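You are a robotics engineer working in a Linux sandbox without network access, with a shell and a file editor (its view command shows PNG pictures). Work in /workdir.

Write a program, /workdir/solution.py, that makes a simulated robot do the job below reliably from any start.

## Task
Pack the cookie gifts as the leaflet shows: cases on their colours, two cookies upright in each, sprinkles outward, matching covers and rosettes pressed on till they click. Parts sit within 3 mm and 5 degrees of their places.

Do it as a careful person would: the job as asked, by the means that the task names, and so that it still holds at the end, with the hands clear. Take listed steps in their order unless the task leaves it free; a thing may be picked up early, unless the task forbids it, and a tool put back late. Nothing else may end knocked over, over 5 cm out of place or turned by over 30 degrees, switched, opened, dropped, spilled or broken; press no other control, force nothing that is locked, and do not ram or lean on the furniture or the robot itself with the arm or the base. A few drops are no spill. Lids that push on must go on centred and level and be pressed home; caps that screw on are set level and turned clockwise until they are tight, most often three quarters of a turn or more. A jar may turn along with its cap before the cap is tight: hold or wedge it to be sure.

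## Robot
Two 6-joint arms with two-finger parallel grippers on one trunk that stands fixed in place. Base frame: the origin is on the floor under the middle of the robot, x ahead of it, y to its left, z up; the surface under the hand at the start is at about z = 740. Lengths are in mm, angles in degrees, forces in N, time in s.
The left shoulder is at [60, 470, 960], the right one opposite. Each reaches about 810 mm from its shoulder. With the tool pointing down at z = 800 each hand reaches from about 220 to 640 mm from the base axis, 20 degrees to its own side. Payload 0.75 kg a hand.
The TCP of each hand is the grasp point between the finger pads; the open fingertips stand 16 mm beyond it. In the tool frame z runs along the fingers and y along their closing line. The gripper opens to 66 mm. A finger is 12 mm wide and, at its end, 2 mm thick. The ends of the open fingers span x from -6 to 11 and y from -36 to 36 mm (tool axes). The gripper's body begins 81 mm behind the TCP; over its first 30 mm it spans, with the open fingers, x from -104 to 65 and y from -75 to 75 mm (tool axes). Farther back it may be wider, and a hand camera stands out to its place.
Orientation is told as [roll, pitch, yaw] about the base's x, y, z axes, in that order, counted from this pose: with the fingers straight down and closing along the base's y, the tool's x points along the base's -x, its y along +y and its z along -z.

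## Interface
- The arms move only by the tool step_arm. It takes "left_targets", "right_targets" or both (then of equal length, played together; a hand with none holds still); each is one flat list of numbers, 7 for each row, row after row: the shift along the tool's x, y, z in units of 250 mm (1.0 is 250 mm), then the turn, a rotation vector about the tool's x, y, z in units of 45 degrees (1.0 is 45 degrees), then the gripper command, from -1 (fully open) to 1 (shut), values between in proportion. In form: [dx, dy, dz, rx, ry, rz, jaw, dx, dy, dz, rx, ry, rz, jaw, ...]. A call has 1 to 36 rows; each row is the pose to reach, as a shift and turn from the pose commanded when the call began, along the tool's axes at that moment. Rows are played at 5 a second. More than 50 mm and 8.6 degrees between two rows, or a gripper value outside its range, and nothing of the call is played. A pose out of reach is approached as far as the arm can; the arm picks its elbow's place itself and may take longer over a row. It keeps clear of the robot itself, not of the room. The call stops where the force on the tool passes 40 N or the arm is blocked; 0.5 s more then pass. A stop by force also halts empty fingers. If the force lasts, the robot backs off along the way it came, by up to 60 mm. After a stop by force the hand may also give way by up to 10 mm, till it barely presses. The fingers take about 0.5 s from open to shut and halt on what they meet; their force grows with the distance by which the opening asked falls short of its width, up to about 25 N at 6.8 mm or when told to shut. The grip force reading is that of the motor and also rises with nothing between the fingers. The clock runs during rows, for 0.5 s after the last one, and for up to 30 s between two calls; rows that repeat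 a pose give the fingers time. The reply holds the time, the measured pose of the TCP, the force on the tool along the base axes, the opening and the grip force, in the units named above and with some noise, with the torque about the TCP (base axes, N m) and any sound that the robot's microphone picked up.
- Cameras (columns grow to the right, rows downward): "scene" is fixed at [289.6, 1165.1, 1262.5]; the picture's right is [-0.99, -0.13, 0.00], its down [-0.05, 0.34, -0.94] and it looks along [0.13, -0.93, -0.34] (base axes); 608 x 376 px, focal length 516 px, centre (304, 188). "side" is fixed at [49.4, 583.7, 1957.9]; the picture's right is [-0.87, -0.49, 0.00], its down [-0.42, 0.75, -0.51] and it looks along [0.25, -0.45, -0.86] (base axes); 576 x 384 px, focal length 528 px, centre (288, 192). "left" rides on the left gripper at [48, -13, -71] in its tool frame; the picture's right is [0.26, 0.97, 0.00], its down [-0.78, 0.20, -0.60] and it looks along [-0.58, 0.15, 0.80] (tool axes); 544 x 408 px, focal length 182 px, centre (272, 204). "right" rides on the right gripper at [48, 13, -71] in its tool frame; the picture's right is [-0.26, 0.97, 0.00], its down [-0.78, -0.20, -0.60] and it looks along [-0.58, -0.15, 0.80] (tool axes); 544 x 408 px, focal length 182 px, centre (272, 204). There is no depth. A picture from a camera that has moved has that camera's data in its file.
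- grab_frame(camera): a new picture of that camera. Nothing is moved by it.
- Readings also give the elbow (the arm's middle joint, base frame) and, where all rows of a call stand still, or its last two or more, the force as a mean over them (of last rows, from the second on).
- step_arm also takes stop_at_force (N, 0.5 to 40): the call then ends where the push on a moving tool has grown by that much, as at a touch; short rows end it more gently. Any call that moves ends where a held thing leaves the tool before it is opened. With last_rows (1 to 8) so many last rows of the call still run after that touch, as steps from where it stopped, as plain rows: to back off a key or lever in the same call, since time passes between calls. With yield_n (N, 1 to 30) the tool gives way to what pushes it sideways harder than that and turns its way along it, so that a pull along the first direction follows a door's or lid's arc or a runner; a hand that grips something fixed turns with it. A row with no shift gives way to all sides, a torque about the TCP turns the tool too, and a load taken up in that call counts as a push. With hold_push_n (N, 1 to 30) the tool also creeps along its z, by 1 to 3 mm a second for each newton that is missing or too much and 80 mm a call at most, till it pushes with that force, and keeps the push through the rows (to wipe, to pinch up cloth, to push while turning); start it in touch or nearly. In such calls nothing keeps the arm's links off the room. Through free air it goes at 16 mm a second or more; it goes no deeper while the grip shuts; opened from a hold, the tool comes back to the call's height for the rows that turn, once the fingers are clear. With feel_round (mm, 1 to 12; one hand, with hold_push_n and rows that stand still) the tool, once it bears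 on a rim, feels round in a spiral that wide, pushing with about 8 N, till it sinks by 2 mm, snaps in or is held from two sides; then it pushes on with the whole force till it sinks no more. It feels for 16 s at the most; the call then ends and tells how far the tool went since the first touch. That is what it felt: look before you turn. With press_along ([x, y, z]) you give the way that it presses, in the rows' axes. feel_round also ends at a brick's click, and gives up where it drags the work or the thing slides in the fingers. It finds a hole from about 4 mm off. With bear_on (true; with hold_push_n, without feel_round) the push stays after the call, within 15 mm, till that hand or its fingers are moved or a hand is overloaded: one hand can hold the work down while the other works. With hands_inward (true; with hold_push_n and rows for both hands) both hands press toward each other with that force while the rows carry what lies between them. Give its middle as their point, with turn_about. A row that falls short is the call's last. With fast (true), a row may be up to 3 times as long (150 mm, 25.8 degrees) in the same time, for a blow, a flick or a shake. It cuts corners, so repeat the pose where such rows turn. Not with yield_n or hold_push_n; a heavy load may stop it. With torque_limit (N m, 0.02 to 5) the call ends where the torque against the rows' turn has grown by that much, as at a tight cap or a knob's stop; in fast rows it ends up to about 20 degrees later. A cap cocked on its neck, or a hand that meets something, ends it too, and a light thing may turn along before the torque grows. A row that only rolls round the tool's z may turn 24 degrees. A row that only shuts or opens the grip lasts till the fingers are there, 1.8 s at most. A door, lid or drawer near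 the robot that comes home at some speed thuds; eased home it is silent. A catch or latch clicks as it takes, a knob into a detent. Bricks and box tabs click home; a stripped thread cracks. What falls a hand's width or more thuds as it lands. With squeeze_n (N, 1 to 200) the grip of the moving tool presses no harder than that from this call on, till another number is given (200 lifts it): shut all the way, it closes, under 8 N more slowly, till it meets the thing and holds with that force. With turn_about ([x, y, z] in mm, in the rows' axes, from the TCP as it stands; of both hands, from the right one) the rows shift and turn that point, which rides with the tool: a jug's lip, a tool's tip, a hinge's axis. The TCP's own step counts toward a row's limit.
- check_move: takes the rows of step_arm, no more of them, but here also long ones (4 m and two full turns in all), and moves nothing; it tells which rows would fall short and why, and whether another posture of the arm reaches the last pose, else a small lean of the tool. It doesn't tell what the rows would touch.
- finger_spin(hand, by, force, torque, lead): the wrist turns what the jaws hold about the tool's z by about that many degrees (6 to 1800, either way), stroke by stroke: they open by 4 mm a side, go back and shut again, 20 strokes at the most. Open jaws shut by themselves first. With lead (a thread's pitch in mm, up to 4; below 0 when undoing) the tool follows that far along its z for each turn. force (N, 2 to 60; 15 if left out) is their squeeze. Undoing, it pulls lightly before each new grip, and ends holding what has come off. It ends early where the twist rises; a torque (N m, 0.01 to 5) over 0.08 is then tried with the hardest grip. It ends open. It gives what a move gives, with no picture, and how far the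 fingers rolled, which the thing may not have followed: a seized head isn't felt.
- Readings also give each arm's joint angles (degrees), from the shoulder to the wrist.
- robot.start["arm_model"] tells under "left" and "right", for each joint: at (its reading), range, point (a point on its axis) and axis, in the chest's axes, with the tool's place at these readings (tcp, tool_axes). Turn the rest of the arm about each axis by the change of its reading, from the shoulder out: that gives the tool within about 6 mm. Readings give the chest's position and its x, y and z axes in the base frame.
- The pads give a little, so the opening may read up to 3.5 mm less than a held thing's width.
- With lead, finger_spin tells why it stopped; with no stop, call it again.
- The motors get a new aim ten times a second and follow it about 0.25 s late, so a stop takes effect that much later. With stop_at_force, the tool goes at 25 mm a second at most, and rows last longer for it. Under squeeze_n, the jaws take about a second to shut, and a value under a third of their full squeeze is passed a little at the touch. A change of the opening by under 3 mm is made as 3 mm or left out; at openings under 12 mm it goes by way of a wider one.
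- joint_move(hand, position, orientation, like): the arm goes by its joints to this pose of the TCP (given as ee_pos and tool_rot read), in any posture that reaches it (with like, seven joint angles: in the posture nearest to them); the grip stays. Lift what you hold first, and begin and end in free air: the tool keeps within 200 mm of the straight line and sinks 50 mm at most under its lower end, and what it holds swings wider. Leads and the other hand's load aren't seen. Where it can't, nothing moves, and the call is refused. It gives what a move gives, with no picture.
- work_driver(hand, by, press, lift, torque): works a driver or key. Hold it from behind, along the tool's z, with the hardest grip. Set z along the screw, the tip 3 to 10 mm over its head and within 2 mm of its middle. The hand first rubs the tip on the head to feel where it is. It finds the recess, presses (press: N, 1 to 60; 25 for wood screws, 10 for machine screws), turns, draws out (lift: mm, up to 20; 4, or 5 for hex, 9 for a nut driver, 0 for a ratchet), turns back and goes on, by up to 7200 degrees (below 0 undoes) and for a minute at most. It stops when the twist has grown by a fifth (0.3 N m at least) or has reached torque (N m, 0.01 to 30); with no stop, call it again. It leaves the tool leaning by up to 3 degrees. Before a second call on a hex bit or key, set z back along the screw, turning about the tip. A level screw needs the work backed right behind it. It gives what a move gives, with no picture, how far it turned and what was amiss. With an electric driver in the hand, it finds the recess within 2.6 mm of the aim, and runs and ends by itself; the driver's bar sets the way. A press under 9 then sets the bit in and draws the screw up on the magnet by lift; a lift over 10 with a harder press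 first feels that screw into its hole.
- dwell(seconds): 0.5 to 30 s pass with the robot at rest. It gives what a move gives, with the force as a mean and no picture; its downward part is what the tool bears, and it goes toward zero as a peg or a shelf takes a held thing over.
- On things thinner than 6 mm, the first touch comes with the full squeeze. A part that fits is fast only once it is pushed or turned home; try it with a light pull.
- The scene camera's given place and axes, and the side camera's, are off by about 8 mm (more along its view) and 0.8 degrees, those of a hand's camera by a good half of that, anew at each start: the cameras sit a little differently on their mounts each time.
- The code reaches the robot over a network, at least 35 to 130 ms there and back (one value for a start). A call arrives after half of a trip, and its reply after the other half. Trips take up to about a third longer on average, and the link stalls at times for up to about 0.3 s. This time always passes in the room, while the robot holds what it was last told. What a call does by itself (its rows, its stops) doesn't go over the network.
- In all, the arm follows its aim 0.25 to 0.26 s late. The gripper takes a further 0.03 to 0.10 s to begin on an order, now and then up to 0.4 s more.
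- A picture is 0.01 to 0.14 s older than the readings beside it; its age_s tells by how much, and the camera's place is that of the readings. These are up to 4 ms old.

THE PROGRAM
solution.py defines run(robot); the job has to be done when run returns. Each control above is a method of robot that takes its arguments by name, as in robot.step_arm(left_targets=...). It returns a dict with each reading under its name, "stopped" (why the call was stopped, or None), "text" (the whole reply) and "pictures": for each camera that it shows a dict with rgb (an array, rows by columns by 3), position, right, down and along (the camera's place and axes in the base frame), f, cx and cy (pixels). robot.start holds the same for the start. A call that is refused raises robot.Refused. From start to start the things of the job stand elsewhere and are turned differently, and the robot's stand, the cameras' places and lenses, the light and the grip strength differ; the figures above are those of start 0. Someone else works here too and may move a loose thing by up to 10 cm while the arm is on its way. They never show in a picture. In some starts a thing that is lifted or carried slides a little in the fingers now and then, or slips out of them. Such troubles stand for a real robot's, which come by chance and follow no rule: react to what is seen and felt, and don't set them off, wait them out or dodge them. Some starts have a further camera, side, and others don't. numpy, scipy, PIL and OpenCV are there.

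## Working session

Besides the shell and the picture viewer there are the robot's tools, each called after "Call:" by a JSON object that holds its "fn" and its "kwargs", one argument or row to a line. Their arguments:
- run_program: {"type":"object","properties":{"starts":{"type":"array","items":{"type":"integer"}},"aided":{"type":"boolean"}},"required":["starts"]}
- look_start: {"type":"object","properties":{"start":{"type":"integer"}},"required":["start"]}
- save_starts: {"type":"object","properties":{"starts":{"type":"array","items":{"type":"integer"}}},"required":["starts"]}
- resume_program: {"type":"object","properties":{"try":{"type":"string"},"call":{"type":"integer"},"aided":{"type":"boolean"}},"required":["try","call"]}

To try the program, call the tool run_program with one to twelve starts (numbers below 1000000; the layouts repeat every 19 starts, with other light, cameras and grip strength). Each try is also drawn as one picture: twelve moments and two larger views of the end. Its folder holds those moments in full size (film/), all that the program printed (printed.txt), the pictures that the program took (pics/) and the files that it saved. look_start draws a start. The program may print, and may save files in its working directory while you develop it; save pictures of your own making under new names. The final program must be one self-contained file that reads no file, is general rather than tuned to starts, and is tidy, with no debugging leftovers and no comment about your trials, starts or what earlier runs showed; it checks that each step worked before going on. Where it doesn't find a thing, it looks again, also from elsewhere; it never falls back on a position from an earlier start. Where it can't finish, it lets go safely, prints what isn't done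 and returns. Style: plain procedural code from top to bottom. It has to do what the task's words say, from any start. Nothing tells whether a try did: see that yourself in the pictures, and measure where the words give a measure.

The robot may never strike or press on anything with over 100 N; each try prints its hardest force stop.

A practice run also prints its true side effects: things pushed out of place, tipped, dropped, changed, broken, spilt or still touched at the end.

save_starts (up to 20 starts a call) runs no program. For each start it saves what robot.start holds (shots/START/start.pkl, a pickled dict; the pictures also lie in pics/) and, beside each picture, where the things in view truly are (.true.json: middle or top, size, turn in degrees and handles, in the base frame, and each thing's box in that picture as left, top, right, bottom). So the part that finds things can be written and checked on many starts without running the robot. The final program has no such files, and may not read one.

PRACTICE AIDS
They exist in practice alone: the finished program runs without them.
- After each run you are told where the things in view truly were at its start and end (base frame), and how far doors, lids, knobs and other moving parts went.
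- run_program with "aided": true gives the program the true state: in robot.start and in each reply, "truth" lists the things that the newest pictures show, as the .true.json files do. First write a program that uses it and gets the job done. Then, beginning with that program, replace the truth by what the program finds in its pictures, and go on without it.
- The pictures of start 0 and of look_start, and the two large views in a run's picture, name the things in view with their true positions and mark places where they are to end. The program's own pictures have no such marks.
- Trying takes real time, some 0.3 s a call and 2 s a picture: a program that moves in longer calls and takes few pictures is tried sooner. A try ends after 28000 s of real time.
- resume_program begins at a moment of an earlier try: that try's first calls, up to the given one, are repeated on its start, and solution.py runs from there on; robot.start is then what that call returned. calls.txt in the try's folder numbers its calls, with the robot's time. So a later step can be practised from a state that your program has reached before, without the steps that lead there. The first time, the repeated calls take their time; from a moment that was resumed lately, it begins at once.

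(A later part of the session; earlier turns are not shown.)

```bash
cd /workdir && cat src/d_*.py src/e_*.py
```

```text
# ---------------------------------------------------------------- fitting shapes to pictures

BOARD_COLOUR = np.array([200.0, 165.0, 120.0])


def look(hand):
    """A new view from this hand's camera."""
    arm = ARM[hand]
    picture = ROBOT["link"].grab_frame(camera=hand)["pictures"][hand]
    return dict(hand=hand, q=arm["q"],
                image=np.asarray(picture["rgb"], np.float32) * arm["gain"].astype(np.float32),
                focal=picture["f"], centre=np.array([picture["cx"], picture["cy"]]) - 0.5,
                fingers=fingers_shape(arm["width"]))


def view_tool(view):
    return forward(view["hand"], view["q"] + ARM[view["hand"]]["offset"])


def view_camera(view):
    return view_tool(view) @ ARM[view["hand"]]["mount"]


def project(view, points):
    return points[..., :2] / np.maximum(points[..., 2:], 1e-3) * view["focal"] + view["centre"]


def in_picture(view, points, margin=3):
    pixels = project(view, points)
    size = np.array(view["image"].shape[1::-1])
    return (points[..., 2] > 15) & np.all((pixels > margin) & (pixels < size - 1 - margin), -1)


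def hidden(points, solids):
    """Which points (camera frame) lie behind one of the solids (planes in the camera frame)."""
    slope = np.tensordot(points, solids[..., :3], (1, 2))
    reach = -(solids[..., 3] + 0.1) / np.where(abs(slope) < 1e-9, 1e-9, slope)
    enter = np.where(slope < 0, reach, 0).max(2, initial=0)
    leave = np.where(slope < 0, 1, reach).min(2, initial=1)
    return (enter < leave).any(1)


def blockers(view, things):
    """The solids of the fingers and of these things, in the view's camera frame."""
    camera = view_camera(view)
    return np.concatenate([view["fingers"][1] @ ARM[view["hand"]]["mount"]]
                          + [t["shape"]["solids"] @ inv(t["pose"]) @ camera for t in things])


def finger_mask(view):
    if "mask" not in view:
        height, width = view["image"].shape[:2]
        grid = np.stack(np.meshgrid(np.arange(1.5, width, 4), np.arange(1.5, height, 4)), -1)
        rays = np.c_[(grid.reshape(-1, 2) - view["centre"]) / view["focal"], np.ones(grid.size // 2)]
        mask = hidden(rays * 500, blockers(view, [])).reshape(grid.shape[:2])
        view["mask"] = cv2.resize(mask.astype(np.float32), (width, height))
    return view["mask"]


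def sample(image, pixels):
    pixels = pixels.astype(np.float32)
    return cv2.remap(image, pixels[..., 0], pixels[..., 1], cv2.INTER_LINEAR, borderMode=cv2.BORDER_REPLICATE)


def outline(view, form, seen, solids):
    """The visible edge points of a shape at a pose in the camera frame: numbers, pixels, normals."""
    points = carry(seen, form["points"])
    along, inward = form["along"] @ seen[:3, :3].T, form["inward"] @ seen[:3, :3].T
    smooth = ~along.any(1)
    along[smooth] = np.cross(inward[smooth], unit(points[smooth]))
    ids = np.flatnonzero(in_picture(view, points) & (~smooth | (abs(np.sum(inward * unit(points), 1)) < 0.09)))
    ids = ids[~hidden(points[ids], np.concatenate([solids, form["solids"] @ inv(seen)]))]
    pixels = project(view, points[ids])
    along, inward = (project(view, points[ids] + 0.1 * way[ids]) - pixels for way in (along, inward))
    normals = unit(along[:, ::-1] * (-1, 1))
    return ids, pixels, normals * np.where(np.sum(inward * normals, 1) < 0, -1, 1)[:, None]


def find_edges(view, contrast, pixels, normals, radius):
    """How far along each normal the best matching edge lies; NaN where there is none."""
    step = max(0.5, radius / 16)
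    count = int(round(radius / step)) + 2
    offsets = np.arange(-count, count + 1) * step
    spots = pixels[:, None] + offsets[:, None] * normals[:, None]
    across = normals[:, None, ::-1] * (-1, 1) * max(1, step)
    values = sum(sample(view["image"], spots + k * across) for k in (-1, 0, 1)) / 3
    change = values[:, 4:] - values[:, :-4]
    strength = np.where(contrast.any(1)[:, None], np.sum(change * contrast[:, None], 2), 0.58 * norm(change))
    strength /= values.mean((1, 2))[:, None] + 25
    if radius > 12 and view.get("masked", True):
        covered = sample(finger_mask(view), spots)
        strength *= (covered[:, 4:] + covered[:, :-4]) < 0.01
    low, mid, high, offsets = strength[:, :-2], strength[:, 1:-1], strength[:, 2:], offsets[3:-3]
    peaks = np.where((mid > low) & (mid >= high) & (mid > 0.06), np.minimum(mid, 0.35), 0)
    best = np.arange(len(pixels)), np.argmax(peaks * np.exp(-0.85 * (offsets / radius) ** 2), 1)
    between = (low[best] - high[best]) / np.minimum(low[best] - 2 * mid[best] + high[best], -1e-9)
    return np.where(peaks[best] > 0, offsets[best[1]] + 0.5 * step * between, np.nan)


def match(view, form, seen, solids, radius):
    """Edge offsets of a shape (pixels), and how they change with a twist of the shape."""
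    ids, pixels, normals = outline(view, form, seen, solids)
    if not len(ids):
        return np.zeros(0), np.zeros((0, 6))
    points = carry(seen, form["points"][ids])
    pull = np.c_[normals, -np.sum(normals * points[:, :2], 1) / points[:, 2]] * view["focal"] / points[:, 2:]
    pull = pull @ seen[:3, :3]
    return (find_edges(view, form["contrast"][ids], pixels, normals, radius),
            np.c_[pull, np.radians(np.cross(form["points"][ids], pull))])


def adjust(sightings, poses_of, spread, radii, x=None):
    """Fits the unknowns x (expected 0, give or take spread) to the edges in the pictures.

    sightings lists (view, shape, hiding solids); poses_of(x) gives each shape's pose in its camera's
    frame. Returns x, and for each sighting how many edge points fit and how many are in view.
    """
    x = np.zeros(len(spread)) if x is None else x.copy()
    prior = np.diag(1 / np.square(spread))
    for radius in radii:
        poses = np.array(poses_of(x))
        steps = np.array([np.linalg.inv(poses) @ poses_of(x + 0.01 * e) for e in np.eye(len(x))])
        chain = np.concatenate([steps[..., :3, 3], np.degrees(steps[..., [2, 0, 1], [1, 2, 0]])], -1) / 0.01
        found = [match(view, form, seen, solids, radius) for (view, form, solids), seen in zip(sightings, poses)]
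        offsets = np.concatenate([f[0] for f in found])
        slopes = np.concatenate([f[1] @ chain[:, k].T for k, f in enumerate(found)])
        good, step = ~np.isnan(offsets), np.zeros(len(x))
        for scale in radius * np.array([0.6, 0.4, 0.25, 0.18]):
            rest = offsets[good] - slopes[good] @ step
            weighed = slopes[good].T / (1 + (rest / scale) ** 2) ** 2 / (2.5 * scale) ** 2
            step = np.linalg.solve(weighed @ slopes[good] + prior, weighed @ offsets[good] - prior @ x)
        x += step
    fits = [(np.sum(abs(f[0] - f[1] @ chain[:, k].T @ step) < 1.0), len(f[0])) for k, f in enumerate(found)]
    return x, np.array(fits)


# ---------------------------------------------------------------- calibration

def calibrate_mount(hand, views):
    """Finds the camera's true place on the hand from the fingers, which stand out in the mean of all views."""
    view = dict(views[0], image=np.mean([v["image"] for v in views], 0), masked=False)
    form, given = view["fingers"][0], ARM[hand]["given_mount"]
    spread = np.array([3, 3, 6, 0.35, 0.35, 0.35])
    sighting, results = [(view, form, form["solids"])], []
    for start in itertools.product((-4, 0, 4), (-4, 0, 4), (-12, -4, 4, 12), (0,), (0,), (0,)):
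        x, fits = adjust(sighting, lambda x: [inv(given @ twist(x))], spread, (24, 12, 6, 3, 2.5), np.array(start, float))
        results.append((fits[0, 0], list(x)))
    ARM[hand]["mount"] = ARM[hand]["finger_mount"] = given @ twist(max(results)[1])
    say('mount', max(results)[0], np.round(max(results)[1], 1))  #dbg


def nudged(thing, step):
    """The thing's pose after a small step in its free directions."""
    full = np.zeros(6)
    full[thing["free"]] = step
    return thing["pose"] @ twist(full)


def calibrate_arms(views, things, radii, slack):
    """Fits the joint offsets of both arms and the poses of these things to all views at once."""
    arm_spread = np.array([1.5, 1.5, 1.5, 3, 3, 3, 0.3, 0.3, 0.3, 0.15, 0.15, 0.15])
    spread = np.concatenate([arm_spread, arm_spread] + [np.array(slack)[t["free"]] for t in things])
    cuts = np.cumsum([12, 12] + [len(t["free"]) for t in things])[:-1]
    sightings = [(v, t["shape"], blockers(v, [o for o in things if o is not t])) for v in views for t in things]

    def poses_of(x):
        parts = np.split(x, cuts)
        arms = dict(zip(HANDS, parts))
        places = [nudged(t, step) for t, step in zip(things, parts[2:])]
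        cameras = [forward(v["hand"], v["q"] + arms[v["hand"]][:6]) @ ARM[v["hand"]]["finger_mount"]
                   @ twist(arms[v["hand"]][6:]) for v in views]
        return [inv(camera) @ place for camera in cameras for place in places]

    x = np.zeros(len(spread))
    for k, hand in enumerate(HANDS):
        x[12 * k:12 * k + 12] = np.r_[ARM[hand]["offset"], untwist(inv(ARM[hand]["finger_mount"]) @ ARM[hand]["mount"])]
    parts = np.split(adjust(sightings, poses_of, spread, radii, x)[0], cuts)
    for hand, part in zip(HANDS, parts):
        ARM[hand].update(offset=part[:6], mount=ARM[hand]["finger_mount"] @ twist(part[6:]))
    for thing, step in zip(things, parts[2:]):
        thing["pose"] = nudged(thing, step)


def board_colour(view, board):
    """The colour of the board's lit parts in this view."""
    grid = np.stack(np.meshgrid(np.arange(-160, 161, 8), np.arange(-420, 421, 8), 0), -1).reshape(-1, 3)
    points = carry(inv(view_camera(view)) @ board["pose"], grid)
    pixels = project(view, points[in_picture(view, points)])[None]
    colours = sample(view["image"], pixels)[0][sample(finger_mask(view), pixels)[0] < 0.01]
    return np.median(colours[colours[:, 0] >= np.percentile(colours[:, 0], 40)], 0)


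# ---------------------------------------------------------------- searching for things

FLAT, ANY_WAY = [0, 1, 2, 5], [0, 1, 2, 3, 4, 5]    # the directions in which a fit may move a thing
SPRINKLED = 0.18                                    # from here on, specks on a face are sprinkles


def ramp(value, zero, one):
    return np.clip((value - zero) / (one - zero), 0, 1)


def colour_map(view, colour):
    """How much each pixel looks like this colour, from 0 to 1."""
    if "colours" not in view:
        r, g, b = cv2.split(cv2.GaussianBlur(view["image"], (0, 0), 0.6) + 4)
        hue = (g - b) / (abs(r - np.minimum(g, b)) + 2)
        rose = ramp(hue, 0.36, 0.22) * ramp(g / r, 0.92, 0.82) * ramp(r, 35, 55)
        view["colours"] = dict(
            white=ramp(np.minimum(b, g) / r, 0.7, 0.82) * ramp(g, 90, 140) * ramp(b / r, 1.2, 1.08),
            teal=ramp(g / r, 1.02, 1.15) * ramp(b / g, 1.08, 1.0),
            pink=rose * ramp(b / r, 0.3, 0.55), red=rose * ramp(b / r, 0.72, 0.45),
            wood=ramp(hue, 0.2, 0.33) * ramp(g / r, 0.92, 0.86),
            icing=ramp(g / r, 0.85, 0.91) * ramp(b / g, 0.92, 0.85) * ramp(g, 65, 100),
            pale=ramp(g / r, 0.76, 0.86) * ramp(g / r, 1.3, 1.15),
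            gold=ramp(b / r, 0.46, 0.34) * ramp(g / r, 0.45, 0.6))
    return 1 - view["colours"][colour[4:]] if colour.startswith("not ") else view["colours"][colour]


def plan_view(views, colour, z, corner, size, cell):
    """The colour map of a level plane, seen from above and averaged over the views."""
    total, weight = np.full(size[::-1], 0.003, np.float32), np.full(size[::-1], 0.01, np.float32)
    for view in views:
        plane = (inv(view_camera(view)) @ shift(*corner, z))[:3, [0, 1, 3]] * (cell, cell, 1)
        lens = np.array([[view["focal"], 0, view["centre"][0]], [0, view["focal"], view["centre"][1]], [0, 0, 1]])
        depth = plane[2, 0] * np.arange(size[0]) + plane[2, 1] * np.arange(size[1])[:, None] + plane[2, 2]
        value, clear = (cv2.warpPerspective(image, lens @ plane, size, flags=cv2.INTER_LINEAR | cv2.WARP_INVERSE_MAP)
                        for image in (colour_map(view, colour), 1 - finger_mask(view)))
        clear *= (depth > 20) * (250 / np.maximum(depth, 120)) ** 2
        total += value * clear
        weight += clear
    return total / weight


def patch_spots(form):
    return np.reshape([(x, y, z) for _, z, x, y in form["patches"]], (-1, 3))


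def turned_round(form, z):
    """Level attitudes of a shape at this height."""
    step = min(7.5, 270 / norm(patch_spots(form)[:, :2]).max())
    return [level(0, 0, z, yaw) for yaw in np.arange(0, form["period"], step)]


def tipped(form, tilt):
    """Attitudes of a shape that is tipped by this much, any way, and rests on the board or on a low thing."""
    tips = [spin(y=tilt) @ spin(z=way) for way in range(0, form["period"] if tilt else 1, 30)]
    return [level(0, 0, floor - carry(tip, form["points"])[:, 2].min(), yaw) @ tip
            for tip in tips for floor in BOARD_Z + np.array([-2, 10, 22]) for yaw in range(0, 360, 15)]


def likely_places(views, form, centre, half, attitudes, count):
    """The poses within centre +- half at which the shape's patches match best, in one of these attitudes."""
    cell, maps = 2.5, {}
    spots = np.array([carry(attitude, patch_spots(form)) for attitude in attitudes])
    margin = int(abs(spots[..., :2]).max() / cell) + 2
    inner = (2 * np.array(half) / cell).astype(int)
    corner, size = np.subtract(centre, half) - margin * cell, tuple(int(n) for n in inner + 2 * margin)
    best, which = np.zeros(inner[::-1], np.float32), np.zeros(inner[::-1], int)
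    for k, cells in enumerate(np.round(spots / (cell, cell, 1)).astype(int) + (margin, margin, 0)):
        score = 0
        for (colour, *_), (i, j, z) in zip(form["patches"], cells):
            if (colour, z) not in maps:
                maps[colour, z] = plan_view(views, colour, z, corner, size, cell)
            score = score + maps[colour, z][j:j + inner[1], i:i + inner[0]]
        which[score > best] = k
        best = np.maximum(best, score)
    places = []
    for _ in range(count):
        j, i = np.unravel_index(np.argmax(best), best.shape)
        places.append(shift(*(corner + (np.array([i, j]) + margin) * cell)) @ attitudes[which[j, i]])
        cv2.circle(best, (int(i), int(j)), 6, 0, -1)
    return places


def refine(views, thing, others, reach=6.0, spread=(8, 8, 4, 6, 6, 10)):
    """The thing's pose fitted to its edges, the share of them that fit, and how many were in view."""
    sightings = [(view, thing["shape"], blockers(view, others)) for view in views]
    eyes = [inv(view_camera(view)) for view in views]
    depth = min(norm(carry(eye, thing["pose"][:3, 3])) for eye in eyes)
    radius = max(3.0, reach * views[0]["focal"] / depth)
    x, fits = adjust(sightings, lambda x: [eye @ nudged(thing, x) for eye in eyes],
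                     np.array(spread)[thing["free"]], np.geomspace(radius, 2.5, 5))
    fit, seen = fits.sum(0)
    return dict(pose=nudged(thing, x), share=fit / max(seen, 1), seen=seen)


def face_colours(view, place, spots, others):
    """Those of the spots (frame of the place) that are in view, and their red, green and blue."""
    points = carry(inv(view_camera(view)) @ place, spots)
    clear = in_picture(view, points) & ~hidden(points, blockers(view, others))
    return spots[clear], sample(view["image"], project(view, points)[None])[0][clear].T + 4


def speckled(colours):
    """How much pink specks stand out among these colours."""
    r, g, b = colours
    pink = (r - 2 * g + b) / (r + 16)
    return np.percentile(pink, 98.5) - np.median(pink) if len(pink) else 0.0


def refine_disc(views, disc, others, **how):
    """Fits a loose disc. Its outline tells little of its turn and its height; icing and sprinkles show how it lies."""
    face = np.array([(x, y, 7) for x in range(-21, 22) for y in range(-21, 22) if np.hypot(x, y) < 21.5])
    iced_way, face_up = np.zeros(3), False
    for view in views:
        spots, (r, g, b) = face_colours(view, disc["pose"], face, others)
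        if len(spots) > 0.7 * len(face) and unit((inv(disc["pose"]) @ view_camera(view))[:3, 3])[2] > 0.45:
            pale = np.minimum(b / r, 0.8) - r / 1000
            iced = pale > np.percentile(pale, 58)
            iced_way += (iced - iced.mean()) @ spots
            face_up |= speckled((r, g, b)) > SPRINKLED
    slant, flip = (9, shift(z=8) @ spin(x=180)) if face_up else (-8, np.eye(4))
    turn = np.degrees(np.arctan2(iced_way[1], iced_way[0])) + slant if iced_way.any() else 0
    free = [0, 1, 5] if disc["free"] == FLAT else disc["free"]
    fit = refine(views, dict(disc, pose=disc["pose"] @ spin(z=turn) @ flip, free=free), others, **how)
    return dict(fit, pose=fit["pose"] @ flip)


def colour_share(views, form, place, others):
    """How well the shape's patches that are in view show their colours, from 0 to 1."""
    values = []
    for view in views:
        points = carry(inv(view_camera(view)) @ place, patch_spots(form))
        clear = in_picture(view, points) & ~hidden(points, blockers(view, others))
        pixels = np.round(project(view, points)).astype(int)
        values += [colour_map(view, form["patches"][k][0])[pixels[k, 1], pixels[k, 0]] for k in np.flatnonzero(clear)]
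    return float(np.sum(values) + 0.5) / (len(values) + 1)
```

```bash
cd /workdir && cat src/f_*.py src/h_*.py
```

```text
# ---------------------------------------------------------------- the scene

THINGS = {}
LOOSE = ("case", "cover", "rosette", "disc")
FAIR, CLEAR = 1.05, 1.24                            # scores of a fit that is believed, and of one beyond doubt


def add_thing(name, kind, form, place, colour=None, base=None):
    THINGS[name] = dict(name=name, kind=kind, colour=colour, shape=form, pose=place, base=base,
                        free=FLAT, sure=True, tries=0)
    return THINGS[name]


def of_kind(*kinds):
    return [t for t in THINGS.values() if t["kind"] in kinds]


def family(thing):
    """The thing and all that sits in it or on it."""
    return [thing] + [u for t in THINGS.values() if t["base"] == thing["name"] for u in family(t)]


def others(*things):
    return [t for t in THINGS.values() if t["kind"] != "board" and all(t["name"] != u["name"] for u in things)]


def load_of(hand):
    return next((t for t in THINGS.values() if "held" in t and t["hand"] == hand), None)


def vacant_slots(*holders):
    """The sites (base, seat) in these racks or cases in which no cookie stands."""
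    return [(base, seat) for base in holders for seat in SLOTS[base["kind"]]
            if all(apart(base["pose"] @ seat, t["pose"])[0] > 10 for t in family(base)[1:])]


def lose(thing):
    """Notes that a thing may have fallen."""
    thing.update(base=None, sure=False)
    if thing["kind"] == "cookie":
        thing.update(kind="disc", shape=disc_shape(), pose=thing["pose"] @ inv(LYING))


@contextlib.contextmanager
def counted(thing):
    """Counts the tries with a thing that go wrong, so that the next one goes about it differently."""
    thing["tries"] += 1
    yield
    thing["tries"] -= 1


def relocate(thing, place):
    change = place @ inv(thing["pose"])
    for member in family(thing):
        member["pose"] = twist(untwist(change @ member["pose"]))


def assembly(thing):
    """One shape for the thing's whole family. In the stand's shade, white and icing are just pale."""
    shaded = dict(white="pale", icing="pale") if root_of(thing)["kind"] == "stand" else {}
    parts = [(t["shape"], inv(thing["pose"]) @ t["pose"]) for t in family(thing)]
    form = dict(thing["shape"], patches=[], points=np.concatenate([carry(T, f["points"]) for f, T in parts]),
                contrast=np.concatenate([f["contrast"] for f, _ in parts]),
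                solids=np.concatenate([f["solids"] @ inv(T) for f, T in parts]))
    for key in ("along", "inward"):
        form[key] = np.concatenate([f[key] @ T[:3, :3].T for f, T in parts])
    for k, (part, T) in enumerate(parts):
        for colour, z, x, y in part["patches"]:
            spot = carry(T, (x, y, z))
            spots_above = [carry(inv(U), spot) for _, U in parts[k + 1:]]
            if not any(np.all(abs(s[:2]) < f["high"][:2] + 2) for s, (f, _) in zip(spots_above, parts[k + 1:])):
                form["patches"].append((shaded.get(colour, colour), round(spot[2]), *spot[:2]))
    return form


def footprint(thing, place):
    return carry(place, box(*(2 * thing["shape"]["high"][:2]), 0, 0))


def on_board(thing, place, margin=0.0):
    spots = carry(inv(THINGS["board"]["pose"]), footprint(thing, place))[:, :2]
    return bool(np.all(abs(spots) < np.array(BOARD_SIZE) / 2 - margin))


def over_board(place, margin):
    """Whether what falls from this place lands on the board."""
    return bool(np.all(abs(carry(inv(THINGS["board"]["pose"]), place[:3, 3])[:2]) < np.array(BOARD_SIZE) / 2 - margin))


def resting(thing, place):
    """The ways (pose, free directions) in which a thing may lie there: flat, or tipped over the board's edge."""
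    flat, board = level(*place[:2, 3], BOARD_Z, yaw_of(place)), THINGS["board"]["pose"]
    local = carry(inv(board), flat[:3, 3])[:2]
    axis = np.argmax(abs(local) - np.array(BOARD_SIZE) / 2)
    beyond, outward = abs(local[axis]) - BOARD_SIZE[axis] / 2, board[:3, axis] * np.sign(local[axis])
    if beyond < -8 or thing["kind"] not in LOOSE:
        return [(flat, FLAT)]
    extent = max((footprint(thing, flat) - flat[:3, 3]) @ outward) if thing["kind"] != "rosette" else 15.0
    hinge = shift(*(flat[:3, 3] - beyond * outward))
    angle = np.degrees(np.arctan2(BOARD_Z - TABLE_Z, max(extent + beyond, 15)))
    ways = [(flat, FLAT)] * int(beyond < 8)
    ways += [(hinge @ pose(turn=np.cross((0, 0, angle), outward)) @ inv(hinge) @ flat, ANY_WAY)] * int(beyond < extent + 6)
    return ways + [(shift(z=TABLE_Z - BOARD_Z) @ flat, ANY_WAY)] * int(beyond > extent - 6)


def best_fit(views, thing, starts, possible=None, **how):
    """The best of the fits that begin at these (pose, free directions), scored by edges and colours together."""
    form, rest = assembly(thing), others(*family(thing))
    fitter = refine_disc if thing["kind"] == "disc" and "held" not in thing else refine
    fits = [dict(pose=thing["pose"], free=thing["free"], share=0, colour=0, seen=0, score=0)]
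    for start, free in starts:
        fit = fitter(views, dict(shape=form, pose=start, free=free), rest, **how)
        fit.update(free=free, colour=colour_share(views, form, fit["pose"], rest))
        fit["score"] = (fit["share"] + fit["colour"]) * min(1, fit["seen"] / (20 * len(views))) ** 0.5
        if possible is None or possible(thing, fit["pose"]):
            fits.append(fit)
    return max(fits, key=lambda f: f["score"])


def convincing(fit):
    return fit["score"] > FAIR and fit["share"] > 0.42


def thorough_fit(views, thing, starts, **how):
    """The best fit; unless that is a very good one, fits that begin all round it have their chance as well."""
    fit = best_fit(views, thing, starts, **how)
    if fit["share"] < 0.9:
        ring = [spin(z=way) @ shift(4.5) @ spin(z=-way) for way in range(0, 360, 60)]
        starts = [(fit["pose"] @ step @ spin(z=turn), fit["free"]) for step in ring for turn in start_turns(thing)]
        fit = max(fit, best_fit(views, thing, starts, **how), key=lambda f: f["score"])
    return fit


def start_turns(thing):
    return (0, 15, -15) if thing["kind"] == "rosette" else (0,)


def unclaimed(places, thing):
    """Those of the places at which nothing else is known to be."""
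    known = [t for t in others(*family(thing)) if t["sure"] and "held" not in t]
    middle = (0, 0, min(thing["shape"]["high"][2] / 2, 8))
    return [place for place in places if distance_to(carry(place, [middle]), known) > 0.6 * middle[2]]


def candidates(views, thing, centre, half, count):
    """Where near the centre the thing may lie, as (pose, free directions)."""
    form = assembly(thing)
    places = unclaimed(likely_places(views, form, centre, half, turned_round(form, BOARD_Z), count + 8), thing)
    return [way for place in places[:count] for turn in start_turns(thing)
            for way in resting(thing, place @ spin(z=turn))]


def accept(thing, fit):
    """Takes over a convincing fit and returns its score, else 0. The thing's frame turns as little as it can."""
    say('fit', thing['name'], *((untwist(inv(thing['pose'])@fit['pose']@spin(z=wrap(yaw_of(fit["pose"]) - yaw_of(thing["pose"]),thing['shape']['period'])-yaw_of(fit["pose"]) + yaw_of(thing["pose"]))).round(1), 'share %.2f col %.2f n %d'%(fit['share'],fit['colour'],fit['seen'])) if 'pose' in fit else ()), '' if convincing(fit) else 'BAD')  #dbg
    if not convincing(fit):
        return 0
    turned = yaw_of(inv(thing["pose"]) @ fit["pose"])
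    relocate(thing, fit["pose"] @ spin(z=wrap(turned, thing["shape"]["period"]) - turned))
    thing.update(free=fit["free"], sure=True)
    return fit["score"]


def root_of(thing):
    return root_of(THINGS[thing["base"]]) if thing["base"] else thing


def locate(views, thing, half=14):
    """Finds a thing that stands on the table, at most half away from where it was."""
    near = candidates(views, thing, thing["pose"][:2, 3], (half, half), 2 if half < 30 else 4)
    return accept(thing, thorough_fit(views, thing, [(thing["pose"], thing["free"])] + near))


def can_lean(thing, place):
    """Whether a thing can rest like this: inside nothing, and touching something or standing on its edge."""
    around = [t for t in others(thing) if t["sure"]]
    points, floor = carry(place, thing["shape"]["points"]), BOARD_Z if on_board(thing, place) else TABLE_Z
    if points[:, 2].min() < floor - 4 or distance_to(points, around) < -5 or not unclaimed([place], thing):
        return False
    return distance_to(carry(place, bulk(thing)), around) < 5 or tilt_of(place) > 80


def locate_fallen(views, thing, half):
    """Finds a thing that may have fallen from where it was, and may lean on something."""
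    form, centre = thing["shape"], thing["pose"][:2, 3]
    places = [shift(z=-fall) @ thing["pose"] for fall in range(0, 50, 8)]
    for tilt in range(0, 91 if thing["kind"] == "disc" else 55, 18):
        places += unclaimed(likely_places(views, form, centre, (half, half), tipped(form, tilt), 8), thing)[:2]
    fit = best_fit(views, thing, [(place, ANY_WAY) for place in places], can_lean, spread=(8, 8, 8, 12, 12, 12))
    for _ in range(2):
        nudges = [(fit["pose"] @ twist(step), ANY_WAY) for step in np.r_[np.eye(6), -np.eye(6)] * (3, 3, 4, 9, 9, 9)]
        fit = max(fit, best_fit(views, thing, nudges, can_lean, reach=4), key=lambda f: f["score"])
    starts = [way for way in resting(thing, fit["pose"]) if unclaimed(way[:1], thing)]
    flat = thorough_fit(views, thing, starts + candidates(views, thing, centre, (half, half), 3))
    say('fallen', 'flat %.2f any %.2f' % (flat['score'], fit['score']), 'tilt %.0f' % tilt_of(fit['pose']), fit['pose'][:3, 3].round())  #dbg
    if fit["score"] < flat["score"] + 0.08 or (tilt_of(fit["pose"]) < 5 and fit["pose"][2, 3] < BOARD_Z + 5):
        return accept(thing, flat)
    if tilt_of(fit["pose"]) < 5:
        fit.update(pose=level(*fit["pose"][:3, 3], yaw_of(fit["pose"])), free=FLAT)
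    return accept(thing, fit)


def locate_in_slot(views, disc):
    """Tells whether a fallen cookie has dropped into a slot near by, where it may lean. Then it is a cookie again."""
    cookie, fits = dict(disc, kind="cookie", shape=cookie_shape(), pose=disc["pose"] @ LYING), []
    for base, seat in vacant_slots(*of_kind("rack", "case")):
        slot = base["pose"] @ seat
        for lean in (0, -11, 11) if norm((slot - cookie["pose"])[:2, 3]) < 45 else ():
            place = slot @ pose((0, 0, 7), (lean, 0, 0)) @ shift(z=-7)
            place = place @ spin(z=180 * (place[:3, 1] @ cookie["pose"][:3, 1] < 0))
            fit = best_fit(views, cookie, [(place, ANY_WAY)], reach=4, spread=(2, 2, 2, 4, 4, 4))
            say('in slot', base['name'], lean, untwist(inv(place) @ fit['pose']).round(1), 'share %.2f col %.2f n %d' % (fit['share'], fit['colour'], fit['seen']))  #dbg
            if convincing(fit) and fit["colour"] > 0.6:
                held_by = base["name"] if base["kind"] == "rack" and not lean else None
                fits.append((0.1 * bool(lean) - fit["score"], len(fits), held_by, place))
    if fits:
        _, _, held_by, place = min(fits)
        disc.update(cookie, pose=place, base=held_by, free=FLAT, sure=True)
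    return bool(fits)


def fits_pocket(case, place):
    return abs(wrap(yaw_of(place) - yaw_of(root_of(case)["pose"]), 180)) < 4.5


def locate_part(views, thing):
    """Finds any thing near where it was: a cookie by its rack, a gift by itself, as it has play in the stand."""
    root = root_of(thing)
    if root is thing or root["kind"] != "stand":
        return locate(views, root)
    case = next(t for t in of_kind("case") if any(u is thing for u in family(t)))
    before = case["pose"]
    near = likely_places(views, assembly(case), before[:2, 3], (9, 9), turned_round(case["shape"], before[2, 3]), 1)[0]
    score = accept(case, thorough_fit(views, case, [(before, FLAT), (near, FLAT)], possible=fits_pocket, reach=4))
    if not score:
        return min(locate(views, root), FAIR)
    moved = shift(*(case["pose"] - before)[:3, 3])
    relocate(case, inv(moved) @ case["pose"])
    relocate(root, moved @ root["pose"])
    return score


# ---------------------------------------------------------------- looking for things

# Where the left hand looks from: position, yaw, lean and the way it leans. The right hand mirrors it.
SURVEY = ((430, 200, 990, 60, 10, 0), (330, 330, 1000, 0, -10, 0), (540, 420, 1000, 0, 12, 0),
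          (440, 120, 1010, 0, 3, -40), (540, 100, 960, -85, 20, -40), (400, 60, 980, -120, 5, -50))


def survey(lift=0.0):
    """Views of the whole table from both hands."""
    views = []
    for hand in HANDS:
        s = SIDE[hand]
        if load_of(hand):
            continue
        set_jaw(hand, OPEN)
        for x, y, z, yaw, lean, toward in SURVEY:
            travel(hand, raised(hand, leaning(x, s * y, z + lift, s * yaw, lean, s * toward), 0))
            views.append(look(hand))
    return views


def look_over(spot):
    """Views of a spot from the nearer free hand."""
    hand, views = min(HANDS, key=lambda h: (bool(load_of(h)), -SIDE[h] * spot[1])), []
    toward = np.degrees(np.arctan2(*(spot[:2] - SHOULDER[hand][:2])[::-1]))
    for yaw in (-80, 0, 80):
        goal = raised(hand, leaning(max(spot[0], 260), spot[1], BOARD_Z + 170, toward + yaw, 5, toward), 0)
        if not yaw or reachable(hand, goal, spare=0.5):
            travel(hand, goal)
            set_jaw(hand, OPEN)
            views.append(look(hand))
    return views


def calibrate(views):
    """Calibrates cameras, arms and colours on the fingers and the board."""
    own = {hand: [view for view in views if view["hand"] == hand] for hand in HANDS}
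    for hand in HANDS:
        calibrate_mount(hand, own[hand])
    board = add_thing("board", "board", board_shape(), level(450, 20, BOARD_Z, 0))
    for radii in ((90, 90, 60, 60, 40, 40, 25, 15), (15, 8, 4, 2.5)):
        calibrate_arms(views, [board], radii, (40, 80, 0.01, 0, 0, 2))
    for hand in HANDS:
        gain = BOARD_COLOUR / np.median([board_colour(view, board) for view in own[hand]], 0)
        ARM[hand]["gain"] = ARM[hand]["gain"] * gain
        for view in own[hand]:
            view["image"] *= gain.astype(np.float32)


def fit_anywhere(views, thing):
    return thorough_fit(views, thing, candidates(views, thing, THINGS["board"]["pose"][:2, 3], (260, 560), 3))


def find_anywhere(views, *things):
    """Finds things on the whole table. Of two that look alike, the one that fits better is placed first."""
    for thing in things:
        thing["sure"] = False
    for thing in sorted(things, key=lambda t: -fit_anywhere(views, t)["score"]) if len(things) > 1 else things:
        fit = fit_anywhere(views, thing)
        if not accept(thing, fit) and fit["score"] > 0.8:
            closer = look_over(fit["pose"][:3, 3])
            accept(thing, thorough_fit(closer, thing, candidates(closer, thing, fit["pose"][:2, 3], (40, 40), 3)))
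    return all(thing["sure"] for thing in things)


def find_all(views):
    """Finds the things of the job; for what does not show, the hands look again from other heights."""
    lifts = [-60, 40]

    def find(kind, *entries):
        things = [add_thing(name, kind, form, np.eye(4), colour) for name, form, colour in entries]
        while not find_anywhere(views, *things) and lifts:
            views.extend(survey(lifts.pop(0)))
        for thing in things:
            if not thing["sure"]:
                print(f"The {THINGS.pop(thing['name'])['name']} is not to be found.")

    find("stand", ("stand", stand_shape(), None))
    for k in (1, 2):
        find("rack", (f"rack {k}", rack_shape(full=True), None))
    find("case", *((colour + " case", case_shape(colour), colour) for colour in COLOURS))
    calibrate_arms(views, list(THINGS.values()), (8, 5, 3, 2.5, 2.5), (10, 10, 0.01, 3, 3, 5))
    for k, (rack, seat) in enumerate(itertools.product(of_kind("rack"), SLOTS["rack"])):
        facing = rack["pose"] @ spin(z=180 * (rack["pose"][0, 1] > 0))      # the near face is looked at first
        add_thing(f"cookie {k + 1}", "cookie", cookie_shape(), facing @ seat, base=rack["name"])
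        rack["shape"] = rack_shape()
    find("cover", *((colour + " cover", cover_shape(colour), colour) for colour in COLOURS))
    for k in (1, 2, 3):
        find("rosette", (f"rosette {k}", rosette_shape(), None))


def search(thing, views=()):
    """Looks for a thing that is not where it was: nearby first, then over the whole table."""
    if thing["kind"] == "cookie":
        lose(thing)
    if views and locate(views, thing, 130):
        return
    spot = thing["pose"][:3, 3]
    views = look_over(spot)
    if thing["sure"] and locate(views, thing, 170):
        return
    if thing["kind"] in LOOSE:
        for neighbour in others(thing):
            if neighbour["sure"] and not neighbour["base"] and distance_to([spot], [neighbour]) < 50:
                locate(views, neighbour)
        if (thing["kind"] == "disc" and locate_in_slot(views, thing)) or locate_fallen(views, thing, 120):
            return
    if not find_anywhere(survey(), thing) and not find_anywhere(survey(-60), thing):
        if thing["kind"] != "stand":
            for member in family(thing):
                del THINGS[member["name"]]
        raise Trouble(f"the {thing['name']} is not to be found")


def find_lost():
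    """Finds what may have fallen. A disc that has stayed upright is a cookie again."""
    for thing in [t for t in THINGS.values() if not t["sure"]]:
        search(thing)
        if thing["kind"] == "disc" and tilt_of(thing["pose"] @ LYING) < 24:
            thing.update(kind="cookie", shape=cookie_shape(), pose=thing["pose"] @ LYING, free=FLAT)
```

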